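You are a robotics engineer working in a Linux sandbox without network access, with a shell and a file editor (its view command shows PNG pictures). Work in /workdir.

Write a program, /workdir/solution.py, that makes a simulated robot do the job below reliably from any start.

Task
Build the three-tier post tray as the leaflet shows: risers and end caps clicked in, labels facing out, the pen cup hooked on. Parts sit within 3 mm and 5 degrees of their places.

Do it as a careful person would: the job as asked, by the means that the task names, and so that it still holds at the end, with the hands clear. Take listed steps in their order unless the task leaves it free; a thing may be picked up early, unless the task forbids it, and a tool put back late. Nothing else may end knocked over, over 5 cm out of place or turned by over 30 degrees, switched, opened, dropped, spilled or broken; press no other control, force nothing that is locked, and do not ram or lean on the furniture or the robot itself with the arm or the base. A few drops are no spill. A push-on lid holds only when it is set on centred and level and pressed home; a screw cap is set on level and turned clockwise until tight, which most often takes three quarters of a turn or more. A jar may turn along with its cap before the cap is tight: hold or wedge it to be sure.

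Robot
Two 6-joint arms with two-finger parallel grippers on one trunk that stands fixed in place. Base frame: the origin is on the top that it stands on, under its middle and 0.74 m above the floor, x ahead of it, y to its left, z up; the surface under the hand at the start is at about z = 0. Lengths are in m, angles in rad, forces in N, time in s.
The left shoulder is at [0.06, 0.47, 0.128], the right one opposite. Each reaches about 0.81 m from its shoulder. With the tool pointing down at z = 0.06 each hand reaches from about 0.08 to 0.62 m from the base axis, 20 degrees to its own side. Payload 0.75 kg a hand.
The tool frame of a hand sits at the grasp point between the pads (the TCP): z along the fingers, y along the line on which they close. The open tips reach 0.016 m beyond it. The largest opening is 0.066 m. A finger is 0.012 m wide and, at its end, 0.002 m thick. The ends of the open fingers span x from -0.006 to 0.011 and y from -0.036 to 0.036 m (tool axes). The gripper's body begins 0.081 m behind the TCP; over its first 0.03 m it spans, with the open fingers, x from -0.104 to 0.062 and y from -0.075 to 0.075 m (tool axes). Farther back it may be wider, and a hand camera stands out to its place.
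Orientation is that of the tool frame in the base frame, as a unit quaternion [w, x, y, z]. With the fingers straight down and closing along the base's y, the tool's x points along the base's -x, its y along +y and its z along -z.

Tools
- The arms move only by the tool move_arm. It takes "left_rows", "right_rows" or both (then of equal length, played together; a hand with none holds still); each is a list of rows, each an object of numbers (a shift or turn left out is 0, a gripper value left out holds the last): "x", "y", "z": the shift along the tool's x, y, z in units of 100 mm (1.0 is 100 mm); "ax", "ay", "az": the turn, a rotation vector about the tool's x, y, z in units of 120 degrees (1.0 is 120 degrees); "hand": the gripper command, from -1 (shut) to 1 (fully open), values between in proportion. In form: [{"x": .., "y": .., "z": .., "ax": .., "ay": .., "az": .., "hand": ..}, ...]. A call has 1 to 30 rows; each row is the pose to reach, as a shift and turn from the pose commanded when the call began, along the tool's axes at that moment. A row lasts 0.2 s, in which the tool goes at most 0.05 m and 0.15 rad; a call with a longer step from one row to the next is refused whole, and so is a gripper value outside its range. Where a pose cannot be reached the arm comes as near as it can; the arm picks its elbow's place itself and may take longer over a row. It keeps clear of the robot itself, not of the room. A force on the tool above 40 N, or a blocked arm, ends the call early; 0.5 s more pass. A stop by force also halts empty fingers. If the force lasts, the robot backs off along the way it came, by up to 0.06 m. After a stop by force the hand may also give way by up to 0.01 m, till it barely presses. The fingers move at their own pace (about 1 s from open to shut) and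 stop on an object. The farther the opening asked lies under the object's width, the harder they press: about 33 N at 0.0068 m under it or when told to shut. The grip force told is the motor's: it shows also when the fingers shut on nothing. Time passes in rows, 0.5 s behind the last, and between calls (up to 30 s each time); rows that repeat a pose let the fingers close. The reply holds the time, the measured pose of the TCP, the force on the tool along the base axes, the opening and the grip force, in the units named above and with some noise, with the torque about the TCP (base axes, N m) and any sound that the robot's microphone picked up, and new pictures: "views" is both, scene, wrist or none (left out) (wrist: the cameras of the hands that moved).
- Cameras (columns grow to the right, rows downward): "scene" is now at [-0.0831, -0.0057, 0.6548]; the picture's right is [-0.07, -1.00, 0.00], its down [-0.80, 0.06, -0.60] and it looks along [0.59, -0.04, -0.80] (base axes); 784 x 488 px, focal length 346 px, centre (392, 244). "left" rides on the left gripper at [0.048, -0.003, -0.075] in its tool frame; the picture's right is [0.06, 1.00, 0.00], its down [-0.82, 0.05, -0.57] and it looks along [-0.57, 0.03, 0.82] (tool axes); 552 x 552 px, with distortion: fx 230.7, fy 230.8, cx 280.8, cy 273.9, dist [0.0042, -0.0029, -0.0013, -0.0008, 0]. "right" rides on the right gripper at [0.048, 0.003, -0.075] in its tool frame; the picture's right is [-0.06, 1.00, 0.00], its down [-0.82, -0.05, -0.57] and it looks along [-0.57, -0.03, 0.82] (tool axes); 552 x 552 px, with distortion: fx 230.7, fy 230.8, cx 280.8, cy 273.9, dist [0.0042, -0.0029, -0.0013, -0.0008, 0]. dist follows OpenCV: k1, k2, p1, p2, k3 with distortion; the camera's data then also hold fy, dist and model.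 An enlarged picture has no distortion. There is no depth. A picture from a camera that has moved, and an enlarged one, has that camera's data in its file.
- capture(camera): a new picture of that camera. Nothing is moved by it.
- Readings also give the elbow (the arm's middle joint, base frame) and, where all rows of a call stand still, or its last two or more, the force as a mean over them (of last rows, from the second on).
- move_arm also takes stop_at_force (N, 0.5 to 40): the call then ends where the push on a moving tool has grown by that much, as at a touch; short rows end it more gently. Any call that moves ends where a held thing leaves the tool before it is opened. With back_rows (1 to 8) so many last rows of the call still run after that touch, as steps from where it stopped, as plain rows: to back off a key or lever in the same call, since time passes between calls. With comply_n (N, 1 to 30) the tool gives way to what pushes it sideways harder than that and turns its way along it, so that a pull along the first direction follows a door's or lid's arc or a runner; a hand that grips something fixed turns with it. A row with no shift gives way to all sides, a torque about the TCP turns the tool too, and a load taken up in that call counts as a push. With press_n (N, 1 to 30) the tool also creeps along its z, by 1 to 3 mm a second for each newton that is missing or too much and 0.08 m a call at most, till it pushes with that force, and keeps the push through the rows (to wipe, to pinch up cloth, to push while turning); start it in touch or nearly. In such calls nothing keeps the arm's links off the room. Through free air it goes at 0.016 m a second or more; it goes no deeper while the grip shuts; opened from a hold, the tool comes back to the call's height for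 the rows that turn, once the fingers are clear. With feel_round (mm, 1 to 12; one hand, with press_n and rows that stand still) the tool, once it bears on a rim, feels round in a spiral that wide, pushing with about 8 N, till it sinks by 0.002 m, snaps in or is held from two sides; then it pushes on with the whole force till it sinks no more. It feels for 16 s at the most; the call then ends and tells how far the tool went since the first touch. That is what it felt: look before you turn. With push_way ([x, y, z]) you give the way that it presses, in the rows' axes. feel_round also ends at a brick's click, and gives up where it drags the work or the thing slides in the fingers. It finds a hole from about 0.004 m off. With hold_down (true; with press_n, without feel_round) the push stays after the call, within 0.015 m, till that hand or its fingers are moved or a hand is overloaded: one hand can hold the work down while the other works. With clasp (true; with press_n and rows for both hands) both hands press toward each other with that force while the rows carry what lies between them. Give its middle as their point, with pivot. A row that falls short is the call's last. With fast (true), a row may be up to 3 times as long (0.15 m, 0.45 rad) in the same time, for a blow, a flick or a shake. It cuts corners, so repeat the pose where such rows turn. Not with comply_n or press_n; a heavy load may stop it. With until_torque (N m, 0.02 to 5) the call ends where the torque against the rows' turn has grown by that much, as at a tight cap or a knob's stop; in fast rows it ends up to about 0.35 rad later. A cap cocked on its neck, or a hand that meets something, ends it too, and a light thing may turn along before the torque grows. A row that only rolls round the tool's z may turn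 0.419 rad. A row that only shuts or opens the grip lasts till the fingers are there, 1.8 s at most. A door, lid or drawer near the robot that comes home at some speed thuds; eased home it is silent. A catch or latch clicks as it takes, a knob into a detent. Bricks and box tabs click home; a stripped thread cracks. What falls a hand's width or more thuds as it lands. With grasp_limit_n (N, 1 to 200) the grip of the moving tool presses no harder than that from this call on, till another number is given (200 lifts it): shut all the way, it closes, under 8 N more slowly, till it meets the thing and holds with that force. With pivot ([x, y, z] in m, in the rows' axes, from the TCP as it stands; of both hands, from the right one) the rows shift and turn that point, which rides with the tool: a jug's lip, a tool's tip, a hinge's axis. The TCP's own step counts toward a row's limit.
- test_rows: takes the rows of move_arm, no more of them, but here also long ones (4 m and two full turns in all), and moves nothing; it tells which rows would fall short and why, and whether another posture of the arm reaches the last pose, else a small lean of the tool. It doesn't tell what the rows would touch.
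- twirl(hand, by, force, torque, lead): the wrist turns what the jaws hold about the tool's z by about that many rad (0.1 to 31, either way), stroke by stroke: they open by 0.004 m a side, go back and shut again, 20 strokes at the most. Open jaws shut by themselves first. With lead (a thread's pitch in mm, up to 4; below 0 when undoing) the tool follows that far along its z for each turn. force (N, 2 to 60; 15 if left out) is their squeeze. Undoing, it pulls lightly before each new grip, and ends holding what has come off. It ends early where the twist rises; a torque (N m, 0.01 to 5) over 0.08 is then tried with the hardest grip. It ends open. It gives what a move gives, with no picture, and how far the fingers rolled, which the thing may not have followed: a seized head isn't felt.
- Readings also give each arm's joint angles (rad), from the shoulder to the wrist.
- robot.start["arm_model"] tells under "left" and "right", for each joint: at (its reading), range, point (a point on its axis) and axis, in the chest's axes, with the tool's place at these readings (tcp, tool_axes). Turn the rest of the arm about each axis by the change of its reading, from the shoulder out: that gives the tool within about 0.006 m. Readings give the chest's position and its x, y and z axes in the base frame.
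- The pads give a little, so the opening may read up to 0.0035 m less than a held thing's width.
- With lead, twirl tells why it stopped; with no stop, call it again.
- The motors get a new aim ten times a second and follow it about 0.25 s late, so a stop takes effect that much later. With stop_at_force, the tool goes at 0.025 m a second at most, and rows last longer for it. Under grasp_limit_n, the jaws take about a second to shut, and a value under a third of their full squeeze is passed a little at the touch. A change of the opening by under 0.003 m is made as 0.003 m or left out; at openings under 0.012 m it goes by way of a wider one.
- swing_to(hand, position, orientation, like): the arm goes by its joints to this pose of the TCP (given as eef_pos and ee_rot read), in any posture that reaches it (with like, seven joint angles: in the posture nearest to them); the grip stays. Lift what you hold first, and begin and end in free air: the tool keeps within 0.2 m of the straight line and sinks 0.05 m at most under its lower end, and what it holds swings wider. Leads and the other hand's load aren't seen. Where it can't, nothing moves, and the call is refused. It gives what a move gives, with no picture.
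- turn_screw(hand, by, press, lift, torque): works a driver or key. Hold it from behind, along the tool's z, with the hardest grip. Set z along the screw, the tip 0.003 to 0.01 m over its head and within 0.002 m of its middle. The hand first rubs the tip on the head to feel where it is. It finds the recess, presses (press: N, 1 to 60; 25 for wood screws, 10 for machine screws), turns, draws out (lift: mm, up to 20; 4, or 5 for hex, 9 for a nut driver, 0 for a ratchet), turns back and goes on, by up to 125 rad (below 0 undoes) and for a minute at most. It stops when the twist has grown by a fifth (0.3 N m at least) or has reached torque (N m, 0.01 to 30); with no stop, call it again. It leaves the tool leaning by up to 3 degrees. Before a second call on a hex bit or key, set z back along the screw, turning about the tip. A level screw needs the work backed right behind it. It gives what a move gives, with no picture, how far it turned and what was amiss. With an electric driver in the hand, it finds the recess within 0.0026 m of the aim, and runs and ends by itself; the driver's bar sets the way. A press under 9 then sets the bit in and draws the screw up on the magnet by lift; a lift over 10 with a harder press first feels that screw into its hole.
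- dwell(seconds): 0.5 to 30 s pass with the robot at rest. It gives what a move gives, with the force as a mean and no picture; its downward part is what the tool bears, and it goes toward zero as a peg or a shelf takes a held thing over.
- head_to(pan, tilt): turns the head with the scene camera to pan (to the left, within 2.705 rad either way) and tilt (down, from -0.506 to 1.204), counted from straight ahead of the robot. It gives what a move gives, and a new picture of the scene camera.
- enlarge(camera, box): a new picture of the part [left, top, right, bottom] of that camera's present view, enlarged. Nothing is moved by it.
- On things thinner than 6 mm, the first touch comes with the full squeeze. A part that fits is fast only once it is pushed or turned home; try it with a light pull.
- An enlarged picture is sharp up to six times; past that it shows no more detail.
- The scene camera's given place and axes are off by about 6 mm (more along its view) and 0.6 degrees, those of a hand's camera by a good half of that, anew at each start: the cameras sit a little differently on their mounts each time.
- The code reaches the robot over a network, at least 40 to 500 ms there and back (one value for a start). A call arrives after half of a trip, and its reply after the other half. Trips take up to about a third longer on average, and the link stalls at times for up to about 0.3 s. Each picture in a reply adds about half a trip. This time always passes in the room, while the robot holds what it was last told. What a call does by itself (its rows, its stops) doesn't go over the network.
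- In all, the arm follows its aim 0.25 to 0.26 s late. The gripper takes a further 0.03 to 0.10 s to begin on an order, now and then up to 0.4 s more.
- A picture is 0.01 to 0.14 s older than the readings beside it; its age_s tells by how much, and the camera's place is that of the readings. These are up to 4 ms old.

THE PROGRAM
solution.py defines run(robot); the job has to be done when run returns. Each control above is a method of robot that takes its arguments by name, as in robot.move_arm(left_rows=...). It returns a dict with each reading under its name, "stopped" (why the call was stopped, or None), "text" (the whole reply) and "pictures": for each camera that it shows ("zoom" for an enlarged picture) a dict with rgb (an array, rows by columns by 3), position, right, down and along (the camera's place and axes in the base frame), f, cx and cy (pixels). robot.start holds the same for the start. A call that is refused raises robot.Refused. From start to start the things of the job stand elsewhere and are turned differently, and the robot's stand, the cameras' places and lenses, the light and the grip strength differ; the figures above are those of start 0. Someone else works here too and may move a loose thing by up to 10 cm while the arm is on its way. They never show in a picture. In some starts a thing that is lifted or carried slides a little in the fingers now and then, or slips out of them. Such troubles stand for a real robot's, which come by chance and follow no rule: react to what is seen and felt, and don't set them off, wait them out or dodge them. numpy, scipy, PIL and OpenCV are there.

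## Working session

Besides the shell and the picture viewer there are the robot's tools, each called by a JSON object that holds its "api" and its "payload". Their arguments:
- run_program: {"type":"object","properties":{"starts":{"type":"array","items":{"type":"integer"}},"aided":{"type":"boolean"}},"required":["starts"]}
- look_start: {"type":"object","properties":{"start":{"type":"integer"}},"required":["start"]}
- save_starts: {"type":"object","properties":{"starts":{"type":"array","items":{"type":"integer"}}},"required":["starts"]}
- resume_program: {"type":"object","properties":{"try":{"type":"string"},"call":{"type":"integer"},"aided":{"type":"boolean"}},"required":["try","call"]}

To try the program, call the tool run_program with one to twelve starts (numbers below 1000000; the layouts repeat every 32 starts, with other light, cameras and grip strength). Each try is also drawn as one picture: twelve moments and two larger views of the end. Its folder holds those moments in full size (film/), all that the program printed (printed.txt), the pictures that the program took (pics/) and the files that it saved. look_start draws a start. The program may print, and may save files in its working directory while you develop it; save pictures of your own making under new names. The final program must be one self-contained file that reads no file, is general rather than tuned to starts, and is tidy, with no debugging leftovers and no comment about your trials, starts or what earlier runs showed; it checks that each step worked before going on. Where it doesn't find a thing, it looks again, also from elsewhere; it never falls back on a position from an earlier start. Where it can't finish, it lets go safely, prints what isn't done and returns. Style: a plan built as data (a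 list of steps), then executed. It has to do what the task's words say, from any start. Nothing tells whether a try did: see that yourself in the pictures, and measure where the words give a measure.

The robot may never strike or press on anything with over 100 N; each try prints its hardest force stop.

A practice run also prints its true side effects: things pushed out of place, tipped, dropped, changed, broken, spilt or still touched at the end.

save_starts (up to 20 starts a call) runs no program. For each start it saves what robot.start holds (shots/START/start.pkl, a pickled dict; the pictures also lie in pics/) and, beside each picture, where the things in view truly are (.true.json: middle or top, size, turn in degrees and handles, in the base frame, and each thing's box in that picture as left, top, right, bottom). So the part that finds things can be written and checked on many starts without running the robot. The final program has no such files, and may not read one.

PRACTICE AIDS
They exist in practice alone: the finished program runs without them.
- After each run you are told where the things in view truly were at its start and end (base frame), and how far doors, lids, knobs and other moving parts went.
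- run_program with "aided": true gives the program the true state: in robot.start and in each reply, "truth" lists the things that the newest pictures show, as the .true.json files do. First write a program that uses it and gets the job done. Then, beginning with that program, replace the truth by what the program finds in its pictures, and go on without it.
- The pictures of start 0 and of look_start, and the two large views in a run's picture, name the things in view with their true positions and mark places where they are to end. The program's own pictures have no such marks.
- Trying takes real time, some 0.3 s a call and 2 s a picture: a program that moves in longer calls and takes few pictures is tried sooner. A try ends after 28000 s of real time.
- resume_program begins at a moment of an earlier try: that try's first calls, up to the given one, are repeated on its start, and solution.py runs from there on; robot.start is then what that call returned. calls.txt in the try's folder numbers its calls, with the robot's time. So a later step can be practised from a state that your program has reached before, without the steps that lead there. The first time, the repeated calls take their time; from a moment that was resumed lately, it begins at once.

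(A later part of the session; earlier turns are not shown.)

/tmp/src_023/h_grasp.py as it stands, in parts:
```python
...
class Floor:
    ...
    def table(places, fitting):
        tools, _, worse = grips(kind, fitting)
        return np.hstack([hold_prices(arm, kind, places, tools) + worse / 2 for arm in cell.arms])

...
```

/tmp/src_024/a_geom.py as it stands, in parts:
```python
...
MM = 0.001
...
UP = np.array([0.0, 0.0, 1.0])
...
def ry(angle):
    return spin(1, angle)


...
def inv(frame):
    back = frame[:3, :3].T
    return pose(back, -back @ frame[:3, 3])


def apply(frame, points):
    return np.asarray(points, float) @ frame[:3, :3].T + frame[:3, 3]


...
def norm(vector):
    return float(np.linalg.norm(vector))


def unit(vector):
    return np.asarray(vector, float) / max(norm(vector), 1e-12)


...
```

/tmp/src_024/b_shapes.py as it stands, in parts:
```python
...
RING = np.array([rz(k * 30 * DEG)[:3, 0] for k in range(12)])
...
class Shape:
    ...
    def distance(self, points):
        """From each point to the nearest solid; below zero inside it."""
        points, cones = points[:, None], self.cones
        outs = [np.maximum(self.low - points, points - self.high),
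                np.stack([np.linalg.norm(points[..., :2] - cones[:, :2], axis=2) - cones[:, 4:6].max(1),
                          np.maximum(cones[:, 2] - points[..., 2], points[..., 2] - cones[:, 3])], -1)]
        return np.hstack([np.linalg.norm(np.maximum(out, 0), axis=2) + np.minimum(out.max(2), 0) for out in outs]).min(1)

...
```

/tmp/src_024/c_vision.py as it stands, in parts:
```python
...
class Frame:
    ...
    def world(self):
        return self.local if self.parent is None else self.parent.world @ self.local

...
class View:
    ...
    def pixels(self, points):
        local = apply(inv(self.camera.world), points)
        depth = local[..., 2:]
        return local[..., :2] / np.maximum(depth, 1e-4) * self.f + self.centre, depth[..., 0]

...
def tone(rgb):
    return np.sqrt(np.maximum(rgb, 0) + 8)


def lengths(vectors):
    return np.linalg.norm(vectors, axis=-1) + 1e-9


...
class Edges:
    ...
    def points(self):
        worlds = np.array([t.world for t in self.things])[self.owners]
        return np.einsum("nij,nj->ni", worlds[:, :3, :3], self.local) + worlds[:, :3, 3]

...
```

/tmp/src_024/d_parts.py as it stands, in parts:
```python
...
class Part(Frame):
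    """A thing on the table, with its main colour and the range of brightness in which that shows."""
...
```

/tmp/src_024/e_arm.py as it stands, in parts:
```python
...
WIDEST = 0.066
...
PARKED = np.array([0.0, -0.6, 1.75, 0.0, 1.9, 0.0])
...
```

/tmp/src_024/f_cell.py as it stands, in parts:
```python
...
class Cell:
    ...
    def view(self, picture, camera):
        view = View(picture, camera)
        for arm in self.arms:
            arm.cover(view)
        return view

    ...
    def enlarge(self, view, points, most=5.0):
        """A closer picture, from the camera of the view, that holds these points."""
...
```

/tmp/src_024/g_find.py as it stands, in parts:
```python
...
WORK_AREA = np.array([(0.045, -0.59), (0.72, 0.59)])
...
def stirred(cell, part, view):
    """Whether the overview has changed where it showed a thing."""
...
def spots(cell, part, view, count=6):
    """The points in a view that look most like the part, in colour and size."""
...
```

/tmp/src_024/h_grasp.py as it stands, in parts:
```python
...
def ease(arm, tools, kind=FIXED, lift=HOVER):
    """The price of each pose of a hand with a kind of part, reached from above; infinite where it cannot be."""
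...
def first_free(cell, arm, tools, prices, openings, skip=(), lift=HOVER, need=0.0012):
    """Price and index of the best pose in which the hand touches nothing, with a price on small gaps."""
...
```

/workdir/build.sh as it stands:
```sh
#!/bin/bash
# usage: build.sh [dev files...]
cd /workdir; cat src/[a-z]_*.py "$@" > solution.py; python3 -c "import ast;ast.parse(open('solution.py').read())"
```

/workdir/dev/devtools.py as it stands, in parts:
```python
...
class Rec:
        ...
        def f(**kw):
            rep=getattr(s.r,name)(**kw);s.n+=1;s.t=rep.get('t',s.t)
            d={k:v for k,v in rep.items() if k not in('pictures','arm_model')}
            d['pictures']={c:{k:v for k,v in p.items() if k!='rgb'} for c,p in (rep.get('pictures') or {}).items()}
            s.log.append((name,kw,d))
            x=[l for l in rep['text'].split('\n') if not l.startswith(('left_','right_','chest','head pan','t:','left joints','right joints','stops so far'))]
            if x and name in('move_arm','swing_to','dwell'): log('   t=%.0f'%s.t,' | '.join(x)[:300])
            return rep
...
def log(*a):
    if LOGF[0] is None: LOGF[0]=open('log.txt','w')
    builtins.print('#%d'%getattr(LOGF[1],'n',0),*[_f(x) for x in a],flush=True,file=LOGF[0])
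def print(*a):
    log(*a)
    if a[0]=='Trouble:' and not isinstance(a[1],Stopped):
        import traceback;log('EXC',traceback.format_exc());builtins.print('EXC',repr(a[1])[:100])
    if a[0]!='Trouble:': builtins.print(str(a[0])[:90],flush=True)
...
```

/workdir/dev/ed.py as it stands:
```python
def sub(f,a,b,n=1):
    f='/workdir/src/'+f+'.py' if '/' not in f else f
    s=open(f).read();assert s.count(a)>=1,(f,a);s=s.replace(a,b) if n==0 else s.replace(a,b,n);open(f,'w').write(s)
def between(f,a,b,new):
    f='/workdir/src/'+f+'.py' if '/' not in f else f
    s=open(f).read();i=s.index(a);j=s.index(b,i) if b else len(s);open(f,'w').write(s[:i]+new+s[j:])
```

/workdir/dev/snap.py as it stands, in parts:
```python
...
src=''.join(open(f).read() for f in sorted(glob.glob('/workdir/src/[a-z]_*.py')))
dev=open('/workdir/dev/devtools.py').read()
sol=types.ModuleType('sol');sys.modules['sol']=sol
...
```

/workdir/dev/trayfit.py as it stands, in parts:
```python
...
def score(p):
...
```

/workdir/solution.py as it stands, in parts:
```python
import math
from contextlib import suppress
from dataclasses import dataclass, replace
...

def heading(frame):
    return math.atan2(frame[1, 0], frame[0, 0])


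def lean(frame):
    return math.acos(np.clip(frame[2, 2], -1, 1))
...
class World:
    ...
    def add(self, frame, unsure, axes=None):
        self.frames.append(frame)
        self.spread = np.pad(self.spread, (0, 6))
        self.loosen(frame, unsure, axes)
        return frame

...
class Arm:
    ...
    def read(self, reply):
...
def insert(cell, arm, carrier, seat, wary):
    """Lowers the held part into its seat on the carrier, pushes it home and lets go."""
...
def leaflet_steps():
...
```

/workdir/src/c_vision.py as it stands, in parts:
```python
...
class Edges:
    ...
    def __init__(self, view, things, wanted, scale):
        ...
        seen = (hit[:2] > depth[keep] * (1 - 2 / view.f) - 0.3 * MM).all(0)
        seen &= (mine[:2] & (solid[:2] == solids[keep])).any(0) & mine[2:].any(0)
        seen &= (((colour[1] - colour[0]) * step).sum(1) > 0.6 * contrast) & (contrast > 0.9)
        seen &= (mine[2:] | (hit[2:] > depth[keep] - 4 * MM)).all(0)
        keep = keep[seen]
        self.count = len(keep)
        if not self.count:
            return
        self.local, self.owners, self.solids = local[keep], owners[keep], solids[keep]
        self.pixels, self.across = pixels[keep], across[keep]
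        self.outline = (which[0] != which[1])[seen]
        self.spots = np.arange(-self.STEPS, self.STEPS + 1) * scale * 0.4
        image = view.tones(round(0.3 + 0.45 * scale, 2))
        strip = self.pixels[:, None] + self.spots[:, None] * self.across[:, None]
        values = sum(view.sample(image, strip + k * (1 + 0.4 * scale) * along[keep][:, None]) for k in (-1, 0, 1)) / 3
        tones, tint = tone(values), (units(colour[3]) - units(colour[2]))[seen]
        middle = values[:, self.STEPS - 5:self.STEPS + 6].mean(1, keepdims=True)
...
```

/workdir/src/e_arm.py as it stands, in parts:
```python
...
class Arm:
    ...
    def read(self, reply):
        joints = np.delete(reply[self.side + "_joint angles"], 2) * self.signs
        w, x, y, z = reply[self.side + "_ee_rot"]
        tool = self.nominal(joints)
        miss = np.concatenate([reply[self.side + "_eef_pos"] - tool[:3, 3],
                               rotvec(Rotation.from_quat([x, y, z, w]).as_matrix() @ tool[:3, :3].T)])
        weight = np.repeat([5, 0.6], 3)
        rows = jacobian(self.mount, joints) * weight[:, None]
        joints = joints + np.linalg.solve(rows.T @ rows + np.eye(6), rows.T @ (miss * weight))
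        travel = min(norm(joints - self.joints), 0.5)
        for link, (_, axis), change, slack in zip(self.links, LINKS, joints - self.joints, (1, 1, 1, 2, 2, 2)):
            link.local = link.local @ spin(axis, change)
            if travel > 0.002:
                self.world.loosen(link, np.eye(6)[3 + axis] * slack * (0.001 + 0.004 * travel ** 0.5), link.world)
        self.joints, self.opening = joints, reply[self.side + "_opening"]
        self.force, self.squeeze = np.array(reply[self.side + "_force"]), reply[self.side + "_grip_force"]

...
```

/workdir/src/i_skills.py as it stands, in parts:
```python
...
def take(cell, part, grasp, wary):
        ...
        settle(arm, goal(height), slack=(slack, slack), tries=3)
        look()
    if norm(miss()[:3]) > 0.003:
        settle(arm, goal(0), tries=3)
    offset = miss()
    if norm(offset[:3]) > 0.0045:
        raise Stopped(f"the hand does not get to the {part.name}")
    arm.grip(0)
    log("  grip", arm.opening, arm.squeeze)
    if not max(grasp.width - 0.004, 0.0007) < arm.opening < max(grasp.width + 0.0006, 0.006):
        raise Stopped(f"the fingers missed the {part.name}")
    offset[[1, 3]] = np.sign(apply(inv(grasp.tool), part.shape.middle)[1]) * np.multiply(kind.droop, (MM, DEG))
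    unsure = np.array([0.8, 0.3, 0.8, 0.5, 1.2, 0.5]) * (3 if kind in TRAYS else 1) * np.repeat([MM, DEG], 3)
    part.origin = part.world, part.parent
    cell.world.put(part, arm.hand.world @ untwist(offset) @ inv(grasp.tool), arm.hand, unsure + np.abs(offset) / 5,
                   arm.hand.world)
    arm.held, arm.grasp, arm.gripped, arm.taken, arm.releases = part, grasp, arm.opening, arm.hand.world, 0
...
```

```bash
cd /workdir; cat src/g_find.py
```

```text
# ---------------------------------------------------------------- finding things

HUES = (BLUE, ORANGE, GREEN, YELLOW, RED, WOOD)
WORK_AREA = np.array([(0.045, -0.59), (0.72, 0.59)])


def colour_gap(tones, rgb, dim, bright):
    """How far tones are from a colour in any light between dim and bright."""
    target = tone(np.asarray(rgb, float))
    least, most = (np.linalg.norm(tone(np.multiply(rgb, k)), axis=-1) / np.linalg.norm(target, axis=-1) for k in (dim, bright))
    light = np.clip((tones * target).sum(-1) / (target * target).sum(-1), least, most)
    return np.linalg.norm(tones - light[..., None] * target, axis=-1)


def hue_gap(tones, rgb, dim=0.45, bright=1.35):
    """The same, allowing for the sheen that makes a colour paler at a glancing view."""
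    return np.min([colour_gap(tones, np.multiply(rgb, 1 - sheen) + 130 * sheen, dim, bright) + sheen
                   for sheen in (0, 0.2, 0.4)[:3 if rgb in HUES[:-1] else 1]], axis=0)


class Sketch:
    """A window of a view on a coarse grid: its colours in white light, and what the known things show there."""

    def __init__(self, cell, view, step, window=None):
        low, high = np.clip(window, 0, view.size - 1) if window else ((0, 0), view.size - 1)
        self.view, self.step, self.corner = view, step, np.array(low, float)
        self.pixels = np.stack(np.meshgrid(*(np.arange(a, b + 0.01, step) for a, b in zip(low, high))), -1)
        self.things, size = cell.world.things + [cell.board][:cell.board.known], self.pixels.shape[:2]
        which, _, depth, _ = view.render(self.things, self.pixels.reshape(-1, 2))
        self.which = which.reshape(size)
        eye, rays = view.camera.world[:3, 3], view.rays(self.pixels)
        self.points = eye + rays * np.minimum(depth.reshape(size), eye[2] / np.maximum(-rays[..., 2], 0.01))[..., None]
        self.open = view.clear(self.pixels, 0) & ~self.showing(cell.board) & ~self.showing(cell.parts["leaflet"])
        self.open &= ((self.points[..., :2] > WORK_AREA[0]) & (self.points[..., :2] < WORK_AREA[1])).all(-1)
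        rgb = view.sample(view.tones(0.3 + 0.25 * step), self.pixels)
        bare = rgb[self.open & (self.which < 0)]
        if view.camera not in cell.gains and len(bare):
            cell.gains[view.camera] = TABLE_RGB / np.median(bare[bare.sum(1) > 0.8 * np.median(bare.sum(1))], axis=0)
        self.tones = tone(rgb * cell.gains.get(view.camera, 1))

    def showing(self, thing):
        return np.isin(self.which, [number for number, other in enumerate(self.things) if other.rides(thing)])

    def likeness(self, part, change=None):
        """From -1 to 1, how much each point shows the part and not what would be there without it."""
        rivals = [hue_gap(self.tones, rgb) for rgb in HUES if rgb != part.rgb]
        rivals.append(colour_gap(self.tones, GREY, 0.1, 2.4) if part.rgb in HUES else np.full(self.open.shape, 2.5))
        behind = colour_gap(self.tones, TABLE_RGB, 0.62, 1.35)
        for number in np.unique(self.which[self.open & (self.which >= 0)]):
            thing, at = self.things[number], ndimage.binary_dilation(self.which == number, np.ones((3, 3)))
            behind[at] = np.minimum(behind[at], hue_gap(self.tones[at], thing.rgb, *thing.light) - 0.15)
        if change is not None:
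            changed = change(self.points)
            behind = np.where(np.isnan(changed), behind, changed - 0.8)
        score = np.clip(2 * (np.min([*rivals, behind], axis=0) - hue_gap(self.tones, part.rgb, *part.light)), -1, 1)
        foreign = np.clip(behind - 1, np.where(self.which < 0, -1, -0.5), 0.25)
        twins = [number for number, thing in enumerate(self.things) if thing.name[:-1] == part.name[:-1]]
        free = self.open & ~ndimage.binary_dilation(np.isin(self.which, twins), iterations=2)
        return (np.maximum(score, foreign) * free).astype(np.float32)

    def outline(self, shape, where):
        """The mask of a shape at a pose, and the grid point of the mask's corner."""
        hulls = [(self.view.pixels(apply(where, hull))[0] - self.corner) / self.step for hull in shape.hulls]
        low, high = np.floor(np.vstack(hulls).min(0)), np.ceil(np.vstack(hulls).max(0))
        mask = np.zeros(np.minimum(high - low + 1, 400).astype(int)[::-1], np.uint8)
        for hull in hulls:
            cv2.fillConvexPoly(mask, cv2.convexHull(np.rint((hull - low) * 16).astype(np.int32)), 1, cv2.LINE_8, 4)
        return mask.astype(np.float32), low


def changes(cell, part, view):
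    """A function that tells how much the overview has changed at some points since it last showed the part."""
    before = part.backdrop
    if before is None or view.camera is not cell.eye:
        return None
    now = cell.overview
    gap = np.linalg.norm(tone(now.tones(0.8)) - tone(before.view.tones(0.8)), axis=2)
    old = cv2.resize(before.showing(part).astype(np.uint8), tuple(now.size), interpolation=cv2.INTER_NEAREST)
    gap[(cv2.dilate(old, np.ones((9, 9), np.uint8)) | before.view.covered) > 0] = np.nan
    return lambda points: now.sample(gap, now.pixels(points)[0])


def stirred(cell, part, view):
    """Whether the overview has changed where it showed a thing."""
    then, things = part.backdrop, cell.world.things
    if then is None or part not in then.things:
        return True
    pixels = then.pixels[(then.which == then.things.index(part)) & view.clear(then.pixels)]
    if len(pixels):
        pixels = pixels[view.render(things, pixels)[0] == things.index(part)]
    if len(pixels) < 4:
        return False
    gaps = lengths(tone(view.sample(view.tones(0.8), pixels)) - tone(view.sample(then.view.tones(0.8), pixels)))
    return (gaps > 2.5).mean() > (0.04 if part.shape.radius > 0.09 else 0.2)


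def spots(cell, part, view, count=6):
    """The points in a view that look most like the part, in colour and size."""
    sketch = Sketch(cell, view, 2)
    away = np.median(view.pixels(sketch.points)[1])
    size = math.sqrt(np.prod(np.sort(part.shape.most - part.shape.least)[1:])) * view.f / away / sketch.step
    likeness = np.maximum(sketch.likeness(part, changes(cell, part, view)) - 0.25, 0)
    inner, outer = (cv2.GaussianBlur(likeness, (0, 0), width * max(0.3 * size, 1)) for width in (1, 2.5))
    score = inner - 0.9 * outer
    peaks = np.nonzero((score == ndimage.maximum_filter(score, 3 + int(size))) & (score > max(0.3 * score.max(), 0.03)))
    return sketch.points[peaks][np.argsort(-score[peaks])[:count]]


def guesses(cell, part, view, spot, level):
    """Poses near a spot, on or over a level, in which the part's outline covers its colour best, each with how well it does."""
    pixel, away = view.pixels(spot)
    radius = part.shape.radius * view.f / away
    reach = radius * 1.6 + 0.012 * view.f / away
    sketch = Sketch(cell, view, max(1, round(radius / 32)), (pixel - reach, pixel + reach))
    score = sketch.likeness(part, changes(cell, part, view))
    score = cv2.morphologyEx(cv2.medianBlur(score, 3), cv2.MORPH_CLOSE, np.ones((5, 5), np.uint8))
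    near = (score > 0.3) & (np.linalg.norm(sketch.pixels - pixel, axis=2) < reach)
    if near.sum() < 20:
        return []
    if part.shape.radius < 0.09:
        level = np.percentile(sketch.points[near][:, 2], 30)
    score, found = np.pad(score, 24), []
    for rest in part.kind.rests:
        ring = []
        for yaw in np.arange(0, 360, 6 if part.shape.radius > 0.06 else 10) * DEG:
            height = apply(part.resting(rz(yaw) @ rest, spot, level), part.shape.middle)[2]
            mask, corner = sketch.outline(part.shape, part.resting(rz(yaw) @ rest, view.on_level(pixel, height), level))
            if (np.array(mask.shape) <= score.shape).all():
                _, best, _, at = cv2.minMaxLoc(cv2.matchTemplate(score, mask, cv2.TM_CCORR))
                middle = view.on_level(pixel + (at - corner - 24) * sketch.step, height)
                ring.append((best / max(near.sum(), 0.6 * mask.sum()), part.resting(rz(yaw) @ rest, middle, level)))
        peaks = [each for k, each in enumerate(ring) if each[0] >= max(ring[k - 1][0], ring[(k + 1) % len(ring)][0])]
        found += sorted(peaks, key=lambda each: -each[0])[:5]
    return sorted(found, key=lambda each: -each[0])


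def try_pose(cell, part, view, where):
    """Fits the part from a guessed pose; tells how many of its edge points should show, and the share that does."""
    world, big = cell.world, part.shape.radius > 0.09
    world.put(part, where, None, doubt(40, 0.3, 0.15, 6) if big else doubt(25, 2, 3, 10))
    away = view.pixels(part.middle)[1]
    world.fit([view], cell.family(part), np.clip(part.shape.radius * view.f / away / 45, 2, 6))
    return world.support(*cell.family(part))


def raise_clear(cell, part, view):
    """Moves a small part toward the camera until it lies on what it would else be sunk in."""
    way = view.camera.world[:3, 3] - part.middle
    others = [thing for thing in cell.world.things if thing is not part and thing.shape.radius > 0.09]
    for rise in range(22 * (part.shape.radius < 0.09)):
        raised = shift(*way * rise * MM / way[2]) @ part.world
        if all(thing.shape.distance(apply(inv(thing.world) @ raised, part.shape.dots)).min() > -0.8 * MM for thing in others):
            part.put(raised)
            cell.world.loosen(part, doubt(0.3, 0.3, 0.3, 0.3) * rise)
            break


def sighted(cell, part, view, points):
    """The brightness of some points on a part, and whether the view shows them."""
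    pixels, things = view.pixels(apply(part.world, points))[0], cell.world.things
    shown = view.render(things, pixels.reshape(-1, 2))[0].reshape(points.shape[:-1]) == things.index(part)
    return view.sample(view.tones(0.5), pixels).sum(-1) + 20, shown & view.clear(pixels)


def sight_line(part, view):
    """The direction from a part to the camera, in the part's axes, and the size of a pixel there."""
    return unit(apply(inv(part.world), view.camera.world[:3, 3]) - part.shape.middle), view.pixels(part.middle)[1] / view.f


def read_label(cell, label, view):
    """Turns the label's frame so that the text is at -y; tells whether the view shows that clearly."""
    (_, facing, _), pixel = sight_line(label, view)
    y = math.copysign(0.004, facing)
    grey, shown = sighted(cell, label, view, np.linspace(*(lattice((-0.012, y, z), (0.012, y, z), 0.0006)
                                                           for z in (0.007, 0.021)), 24))
    if abs(facing) < max(0.2, 11 * pixel / 0.028) or shown.mean() < 0.9:
        return False
    ink = np.percentile((ndimage.grey_closing(grey, 11) / grey)[shown], 88)
    log("   ink", label.name, facing, ink)
    if 1.2 < ink < 1.35:
        return False
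    if (ink > 1.3) == (facing > 0):
        cell.world.turn(label, rz(math.pi))
    label.read = True
    return True


def mind_slot(cell, label, view):
    """Turns the label's frame over if the view shows the slot in what should be its top, or none in its underside."""
    (_, _, above), pixel = sight_line(label, view)
    z = label.shape.most[2] * (above > 0)
    grey, shown = sighted(cell, label, view, np.linspace(*(lattice((-0.02, y, z), (0.02, y, z), 0.001)
                                                           for y in (-0.0031, 0.0031)), 13))
    if abs(above) > max(0.3, 11 * pixel / 0.008) and shown.all(0).mean() > 0.6:
        across = np.median(grey[:, shown.all(0)], axis=1)
        streak = across.max() / across.min()
        log("   slot", label.name, above, streak)
        if streak > 1.5 if above > 0 else streak < 1.15:
            label.local = label.local @ shift(z=label.shape.most[2])
            cell.world.turn(label, ry(math.pi))


def search(cell, part, view, least):
    """Looks for a lost part in a view and in enlargements of it; tells whether it is found with more than the least
    share of its edges matched. A stack is looked for by its top tray."""
    world, best = cell.world, None
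    top = max((each for each in cell.parts.values() if each is part or each.kind in TRAYS and each.rides(part)),
              key=lambda each: each.world[2, 3])
    around = lattice((-1, -1, -0.3), (1, 1, 0.3), 9) * part.shape.radius * (1 if view.camera is cell.eye else 2)
    for spot in spots(cell, top, view):
        close = cell.enlarge(view, spot + around, 6)
        poses = guesses(cell, top, close, spot, top.world[2, 3] * (top is not part))
        saved, below = world.saved(), inv(top.world) @ part.world
        for cover, where in poses:
            if cover > max(0.2, 0.7 * poses[0][0]):
                due, share = try_pose(cell, part, close, where @ below)
                unusual = norm(where[2, :3] - part.kind.rests[0][2, :3]) > 0.1
                merit = cover + share * (1 + 0.15 * math.log(max(due, 1) / 50)) - 0.12 * unusual
                log('   guess',part.name,twist(where)[:3]*1e3,round(heading(where)/DEG),round(lean(where)/DEG),'cover %.2f due %d share %.2f merit %.2f'%(cover,due,share,merit))
                if share > least and due > 10 and (not best or merit > best[0]):
                    best = merit, world.saved(), close
                world.restore(saved)
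        if best and best[0] > 1.25:
            break
    if not best or best[0] < 0.9:
        return False
    world.restore(best[1])
    cell.fit([best[2]], [part])
    raise_clear(cell, part, best[2])
    part.fitted, part.read = part.fitted and part.kind is BOTTOM_TRAY, part.kind is not LABEL
    if not part.read:
        mind_slot(cell, part, best[2])
        read_label(cell, part, best[2])
    return True


def confirm(cell, part, view):
    """Fits a thing near where it is thought to be; tells how many edge points should show, and the share that does."""
    world, family = cell.world, cell.family(part)
    close = cell.enlarge(view, np.vstack([apply(thing.world, thing.shape.corners) for thing in family]))
    saved, best = world.saved(), None
    for unsure in [np.zeros(6)] if part.parent else [doubt(1, 0, 0, 0.5), doubt(10, 0, 0, 6)]:
        world.restore(saved)
        world.loosen(part, unsure)
        dues, shares = np.transpose(cell.fit([close], family))
        share = dues @ shares / max(dues.sum(), 1e-9)
        log("confirm", part.name, dues.sum(), share)
        if not best or share > best[1] + 0.08:
            best = dues.sum(), share, world.saved()
        if share > 0.5:
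            break
    world.restore(best[2])
    if part.kind is LABEL and part.parent is None and best[1] > 0.33:
        mind_slot(cell, part, close)
    return best[:2]


def locate(cell, part, view):
    """Makes sure that a thing is where it was, or else finds it; None if the view does not tell."""
    due, share = confirm(cell, part, view) if part.known else (np.inf, 0)
    if due > 10 and share > (0.25 if part.parent else 0.5):
        return True
    before, part.lost = cell.world.saved(), True
    if search(cell, part, view, max(0.25, share + 0.05 if due > 10 else 0)):
        return True
    cell.world.restore(before)
    return None if due <= 10 or 0.2 < share < 0.33 else bool(share > 0.2)
```

```bash
cd /workdir; cat > /tmp/e.py <<'E'
import sys; sys.path.insert(0,'dev')
from ed import *
sub('a_geom','''import math
from contextlib''','''"""Builds the three-tier post tray.

The plan is the list in leaflet_steps(). Every part is a small solid model whose edges are fitted to the pictures,
together with the errors of the arms and cameras; grasps and ways are chosen from that model of the table.
Each step is repeated, with a look at what has changed, until its part is seen or heard to be in its seat.
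"""

import math
from contextlib''')
sub('a_geom','''def heading(frame):
    return math.atan2(frame[1, 0], frame[0, 0])


''','')
sub('dev/devtools.py','U6=np','heading=lambda f: math.atan2(f[1,0],f[0,0])\nU6=np')
E
grep -n "heading" src/* | cut -c1-120; python3 /tmp/e.py
cat > final.sh <<'E'
#!/bin/bash
cd /workdir; cat src/[a-z]_*.py | grep -v '^ *log(' > solution.py; python3 dev/lint.py
E
chmod +x final.sh
cat > dev/lint.py <<'E'
import ast,collections,re,builtins
s=open('/workdir/solution.py').read();t=ast.parse(s)
loads=collections.Counter(n.id for n in ast.walk(t) if isinstance(n,ast.Name) and isinstance(n.ctx,ast.Load))
attrs=collections.Counter(n.attr for n in ast.walk(t) if isinstance(n,ast.Attribute) and isinstance(n.ctx,ast.Load))
stores=set()
for n in ast.walk(t):
    if isinstance(n,(ast.FunctionDef,ast.ClassDef)):
        stores.add(n.name)
        if not loads[n.name] and not attrs[n.name] and not n.name.startswith('__'): print('unused def',n.name)
    if isinstance(n,ast.Attribute) and isinstance(n.ctx,ast.Store) and not attrs[n.attr]: print('unused attr',n.attr)
    if isinstance(n,ast.Name) and isinstance(n.ctx,ast.Store): stores.add(n.id)
    if isinstance(n,ast.arg): stores.add(n.arg)
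    if isinstance(n,ast.alias):
        stores.add(n.asname or n.name)
        if not loads[n.asname or n.name]: print('unused import',n.name)
    if isinstance(n,ast.ExceptHandler): stores.add(n.name)
    if isinstance(n,ast.FunctionDef):
        L={m.id for m in ast.walk(n) if isinstance(m,ast.Name) and isinstance(m.ctx,ast.Load)}
        S={m.id for m in ast.walk(n) if isinstance(m,ast.Name) and isinstance(m.ctx,ast.Store)}|{a.arg for a in n.args.args}
        if S-L-{'_','self'}: print('unused local',n.name,S-L-{'_','self'})
for n in t.body:
    if isinstance(n,ast.Assign):
        for m in ast.walk(n):
            if isinstance(m,ast.Name) and isinstance(m.ctx,ast.Store) and not loads[m.id]: print('unused const',m.id)
print('undefined',[k for k in loads if k not in stores and not hasattr(builtins,k)])
L=s.split('\n');print(len(L),'lines; long:',sum(len(l)>120 for l in L),max(map(len,L)))
E
./final.sh; awk 'length>120{print FILENAME":"FNR": "$0}' src/*.py | grep -v ' log(' 
```

```text
src/a_geom.py:82:def heading(frame):
src/g_find.py:220:                log('   guess',part.name,twist(where)[:3]*1e3,round(heading(where)/DEG),round(lean(whe
unused attr solids
unused attr squeeze
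undefined []
2526 lines; long: 26 131
src/b_shapes.py:52:             rings = [RING * radius + (x, y, z) for z, radius in np.linspace((z0, r0), (z1, r1), 2 + int((z1 - z0) / 0.012))]
src/b_shapes.py:76:         return np.hstack([np.linalg.norm(np.maximum(out, 0), axis=2) + np.minimum(out.max(2), 0) for out in outs]).min(1)
src/c_vision.py:187:         self.places = self.spots[1:-1] + 0.2 * scale * (left - right) / np.minimum(left - 2 * middle + right, -1e-9) * peak
src/d_parts.py:183:     parts = [Part("blue tray", TRAY, tray_shape(BLUE), BLUE), Part("orange tray", TRAY, tray_shape(ORANGE, 0, GUIDES), ORANGE),
src/e_arm.py:48: FINGER_CUTS = np.array([[-69, -17, 18, 6, 26], [-46, -28, 26, 5, 23], [-17, -15, 14, 2, 16], [16.5, -3, 5.2, 0, 2]]) * MM
src/e_arm.py:93:     """The line to the robot. It hands the readings to the arms, and counts the pegs heard to snap in and not pop out."""
src/e_arm.py:230:         """The camera's place on the hand by the outline of the open fingers in some views, and how well that matched."""
src/f_cell.py:169:             target = self.chance.dirichlet((0.6, 0.6, 0.6)) @ [arm.joints, goal, PARKED] + self.chance.normal(0, 0.25, 6)
src/g_find.py:11:     least, most = (np.linalg.norm(tone(np.multiply(rgb, k)), axis=-1) / np.linalg.norm(target, axis=-1) for k in (dim, bright))
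src/g_find.py:111:     """Poses near a spot, on or over a level, in which the part's outline covers its colour best, each with how well it does."""
src/g_find.py:153:         if all(thing.shape.distance(apply(inv(thing.world) @ raised, part.shape.dots)).min() > -0.8 * MM for thing in others):
src/g_find.py:168:     return unit(apply(inv(part.world), view.camera.world[:3, 3]) - part.shape.middle), view.pixels(part.middle)[1] / view.f
src/h_grasp.py:49:     prices[fair] = np.nan_to_num(price + (slant - kind.tilt) ** 2 + 2 * np.minimum(slant - kind.tilt, 0) ** 2, nan=np.inf)
src/h_grasp.py:88:                        (hold_prices(arm, kind, ends, tools, lift) + np.array(prices)[:, None]).min(0) for arm in cell.arms])
src/h_grasp.py:118:             cv2.fillConvexPoly(taken, cv2.convexHull(np.rint((points[:, :2] - WORK_AREA[0]) / self.CELL).astype(np.int32)), 0)
src/h_grasp.py:175:     """A grasp to lay a part down so that it gets to its goal from there with the fewest further grasps; or else None."""
src/i_skills.py:6:     turns = np.array([rz(yaw * DEG) @ ry(math.pi - slant) for yaw in range(0, 360, 15) for slant in (-0.3, 0, 0.3, 0.6)])
src/i_skills.py:13:         found = first_free(cell, arm, tools, ease(arm, tools) + np.where(aside < 0.55, 4 * aside ** 2, np.inf), [WIDEST],
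src/i_skills.py:25:     offsets = np.vstack([RING * away + height * UP for away, height in ((0.09, 0.15), (0.16, 0.16), (0.13, 0.25), (0.24, 0.26))])
src/i_skills.py:138:     views = [cell.enlarge(view, apply(carrier.world @ seat, near), most) for view, most in ((arm.view, 3), (cell.overview, 6))]
src/i_skills.py:173:             self.aim += self.seats[(self.weights @ (lengths(self.seats[:, None] - self.seats) < 1)).argmax()] * self.slack
src/i_skills.py:286:                       shift(-0.0012 - 0.004 * min(slant / 0.15, 1), 0, -0.0167) for slant in np.arange(9) * 0.1 for turn in SPINS])
src/j_job.py:92:         """With both arms parked, looks over the table, checks what has changed or is in doubt and finds what is lost."""
src/j_job.py:99:             if part.lost or part.known and (part.doubted or not (part.parent and part.fitted) and stirred(cell, part, view)):
src/j_job.py:200:         """Looks at the step's part and tells whether it sits in its seat; at first, with a margin where it can slide."""
src/j_job.py:252:         grasp, step.part = min(grasps, key=lambda pair: pair[0].cost - 3 * (pair[1].parent is None) if pair[0] else np.inf)
```

```bash
cd /workdir; cat > /tmp/e.py <<'E'
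import sys; sys.path.insert(0,'dev')
from ed import *
sub('b_shapes','''            rings = [RING * radius + (x, y, z) for z, radius in np.linspace((z0, r0), (z1, r1), 2 + int((z1 - z0) / 0.012))]
''','''            levels = np.linspace((z0, r0), (z1, r1), 2 + int((z1 - z0) / 0.012))
            rings = [RING * radius + (x, y, z) for z, radius in levels]
''')
sub('b_shapes','''        return np.hstack([np.linalg.norm(np.maximum(out, 0), axis=2) + np.minimum(out.max(2), 0) for out in outs]).min(1)''',
'''        gaps = [np.linalg.norm(np.maximum(out, 0), axis=2) + np.minimum(out.max(2), 0) for out in outs]
        return np.hstack(gaps).min(1)''')
sub('c_vision','''        self.places = self.spots[1:-1] + 0.2 * scale * (left - right) / np.minimum(left - 2 * middle + right, -1e-9) * peak''',
'''        bend = np.minimum(left - 2 * middle + right, -1e-9)
        self.places = self.spots[1:-1] + 0.2 * scale * (left - right) / bend * peak''')
sub('c_vision','self.local, self.owners, self.solids = local[keep], owners[keep], solids[keep]','self.local, self.owners = local[keep], owners[keep]')
sub('d_parts','''BLUE), Part("orange tray"''','''BLUE),
             Part("orange tray"''')
sub('e_arm','''[-17, -15, 14, 2, 16], [16.5''','''[-17, -15, 14, 2, 16],
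                        [16.5''')
sub('e_arm','''"""The line to the robot. It hands the readings to the arms, and counts the pegs heard to snap in and not pop out."""''',
'''"""The line to the robot. Hands the readings to the arms, and counts the pegs heard to snap in and stay in."""''')
sub('e_arm','''"""The camera's place on the hand by the outline of the open fingers in some views, and how well that matched."""''',
'''"""How well the outline of the open fingers is matched in some views, and the camera's place on the hand."""''')
sub('e_arm','''self.force, self.squeeze = np.array(reply[self.side + "_force"]), reply[self.side + "_grip_force"]''','''self.force = np.array(reply[self.side + "_force"])''')
sub('i_skills','arm.opening, arm.squeeze','arm.opening')
sub('f_cell','''[arm.joints, goal, PARKED] + self.chance.normal(0, 0.25, 6)''','''[arm.joints, goal, PARKED]
            target += self.chance.normal(0, 0.25, 6)''')
sub('g_find','''(np.linalg.norm(tone(np.multiply(rgb, k)), axis=-1) / np.linalg.norm(target, axis=-1) for k''','''(lengths(tone(np.multiply(rgb, k))) / lengths(target) for k''')
sub('g_find','''"""Poses near a spot, on or over a level, in which the part's outline covers its colour best, each with how well it does."""''',
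'''"""Poses near a spot, on or over a level, in which the part's outline covers its colour best, with a score."""''')
sub('g_find','''        if all(thing.shape.distance(apply(inv(thing.world) @ raised, part.shape.dots)).min() > -0.8 * MM for thing in others):''',
'''        gaps = [thing.shape.distance(apply(inv(thing.world) @ raised, part.shape.dots)).min() for thing in others]
        if all(gap > -0.8 * MM for gap in gaps):''')
sub('g_find','''    return unit(apply(inv(part.world), view.camera.world[:3, 3]) - part.shape.middle), view.pixels(part.middle)[1] / view.f''',
'''    way = apply(inv(part.world), view.camera.world[:3, 3]) - part.shape.middle
    return unit(way), view.pixels(part.middle)[1] / view.f''')
sub('h_grasp','''    prices[fair] = np.nan_to_num(price + (slant - kind.tilt) ** 2 + 2 * np.minimum(slant - kind.tilt, 0) ** 2, nan=np.inf)''',
'''    price += (slant - kind.tilt) ** 2 + 2 * np.minimum(slant - kind.tilt, 0) ** 2
    prices[fair] = np.nan_to_num(price, nan=np.inf)''')
sub('h_grasp','''np.array(prices)[:, None]).min(0) for arm in cell.arms])''','''np.array(prices)[:, None]).min(0)
                       for arm in cell.arms])''')
sub('h_grasp','''            cv2.fillConvexPoly(taken, cv2.convexHull(np.rint((points[:, :2] - WORK_AREA[0]) / self.CELL).astype(np.int32)), 0)''',
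'''            cells = np.rint((points[:, :2] - WORK_AREA[0]) / self.CELL).astype(np.int32)
            cv2.fillConvexPoly(taken, cv2.convexHull(cells), 0)''')
sub('h_grasp','''"""A grasp to lay a part down so that it gets to its goal from there with the fewest further grasps; or else None."""''',
'''"""A grasp to lay a part down so that it gets to its goal with the fewest further grasps; or else None."""''')
sub('i_skills','''ry(math.pi - slant) for yaw in range(0, 360, 15) for slant''','''ry(math.pi - slant)
                      for yaw in range(0, 360, 15) for slant''')
sub('i_skills','''        found = first_free(cell, arm, tools, ease(arm, tools) + np.where(aside < 0.55, 4 * aside ** 2, np.inf), [WIDEST],
                           need=0.03)''','''        prices = ease(arm, tools) + np.where(aside < 0.55, 4 * aside ** 2, np.inf)
        found = first_free(cell, arm, tools, prices, [WIDEST], need=0.03)''')
sub('i_skills','''height * UP for away, height in ((0.09''','''height * UP
                         for away, height in ((0.09''')
sub('i_skills','''    views = [cell.enlarge(view, apply(carrier.world @ seat, near), most) for view, most in ((arm.view, 3), (cell.overview, 6))]''',
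'''    near = apply(carrier.world @ seat, near)
    views = [cell.enlarge(arm.view, near, 3), cell.enlarge(cell.overview, near, 6)]''')
sub('i_skills','''            self.aim += self.seats[(self.weights @ (lengths(self.seats[:, None] - self.seats) < 1)).argmax()] * self.slack''',
'''            chances = self.weights @ (lengths(self.seats[:, None] - self.seats) < 1)
            self.aim += self.seats[chances.argmax()] * self.slack''')
sub('i_skills','''0, -0.0167) for slant in np.arange(9)''','''0, -0.0167)
                      for slant in np.arange(9)''')
sub('j_job','''"""With both arms parked, looks over the table, checks what has changed or is in doubt and finds what is lost."""''',
'''"""With the arms parked, looks over the table, checks what has changed or is in doubt, finds what is lost."""''')
sub('j_job','''            if part.lost or part.known and (part.doubted or not (part.parent and part.fitted) and stirred(cell, part, view)):''',
'''            fixed = part.parent and part.fitted
            if part.lost or part.known and (part.doubted or not fixed and stirred(cell, part, view)):''')
sub('j_job','''"""Looks at the step's part and tells whether it sits in its seat; at first, with a margin where it can slide."""''',
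'''"""Looks whether the step's part sits in its seat; at first, with a margin where it can slide."""''')
sub('j_job','''        grasp, step.part = min(grasps, key=lambda pair: pair[0].cost - 3 * (pair[1].parent is None) if pair[0] else np.inf)''',
'''        costs = [grasp.cost - 3 * (part.parent is None) if grasp else np.inf for grasp, part in grasps]
        grasp, step.part = grasps[np.argmin(costs)]''')
E
python3 /tmp/e.py; ./final.sh; cat dev/plan.py | head -20; timeout 400 python3 dev/plan.py 12 2>&1 | tail -3 | cut -c1-300; ./final.sh
```

```text
undefined []
2544 lines; long: 0 120
"""plans the whole job on a layout with true places and an ideal arm"""
import sys,runpy,time,json
M=runpy.run_path('/workdir/dev/fake.py');globals().update({k:v for k,v in M.items() if not k.startswith('__')})
G=M['search'].__globals__;os.chdir('/tmp/fk')
V='-v' in sys.argv
OUT=[]
def log(*a):
    if V or str(a[0]).startswith(('==','site','Trouble','Not','The post')): OUT.append(' '.join(str(G['_f'](x)) for x in a))
    if V: print(OUT[-1])
def pr(*a):
    log(*a)
    if a[0]=='Trouble:' and not isinstance(a[1],Stopped): raise
G['log']=log;G['print']=pr
NAMES={'black bottom tray':'black tray','blue middle tray':'blue tray','orange top tray':'orange tray','grey pen cup':'pen cup'}
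LYING={(14,'yellow'):rx(-QUARTER)@rz(0),(15,'red'):rx(-QUARTER),(19,'yellow'):rx(QUARTER),(24,'red'):rx(QUARTER)}
CAPS={12:(.187,.214,180),16:(.165,.025,-100),18:(.237,.164,180),27:(.233,.219,-45)}
def layout(n,parts):
    P={}
    for cam in('scene','left','right'):
        j=json.load(open(f'/workdir/shots/{n}/pics/000_{cam}.true.json'));j=j['things'] if isinstance(j,dict) else j
    try: G['_run'](Ideal(n))
         ~^^^^^^^^
KeyError: '_run'
undefined []
2544 lines; long: 0 120
```

```bash
cd /workdir; ./build.sh dev/devtools.py; timeout 400 python3 dev/plan.py 12 2>&1 | tail -2 | cut -c1-300; ./final.sh; rm -rf /tmp/src_025; cp -r src /tmp/src_025; cp solution.py /tmp/solution_025.py; df -h /workdir | tail -1
```

```text
12 96s <site [0.0 0.0 0.0] 0.0937 0.057> LAY-endL7.5 LAY-blaL1.1 greR1.1 blutL0.9 risL2.4 risL3.7 LAY-yelR7.0 yelR1.1 oratR1.5 redR1.6 divR1.6 divR1.4 penL2.8 endL2.0 endL1.7*2 endL6.6 <The post tray is built.>
undefined []
2544 lines; long: 0 120
/dev/vda        252G   15G   67G  18% /
```

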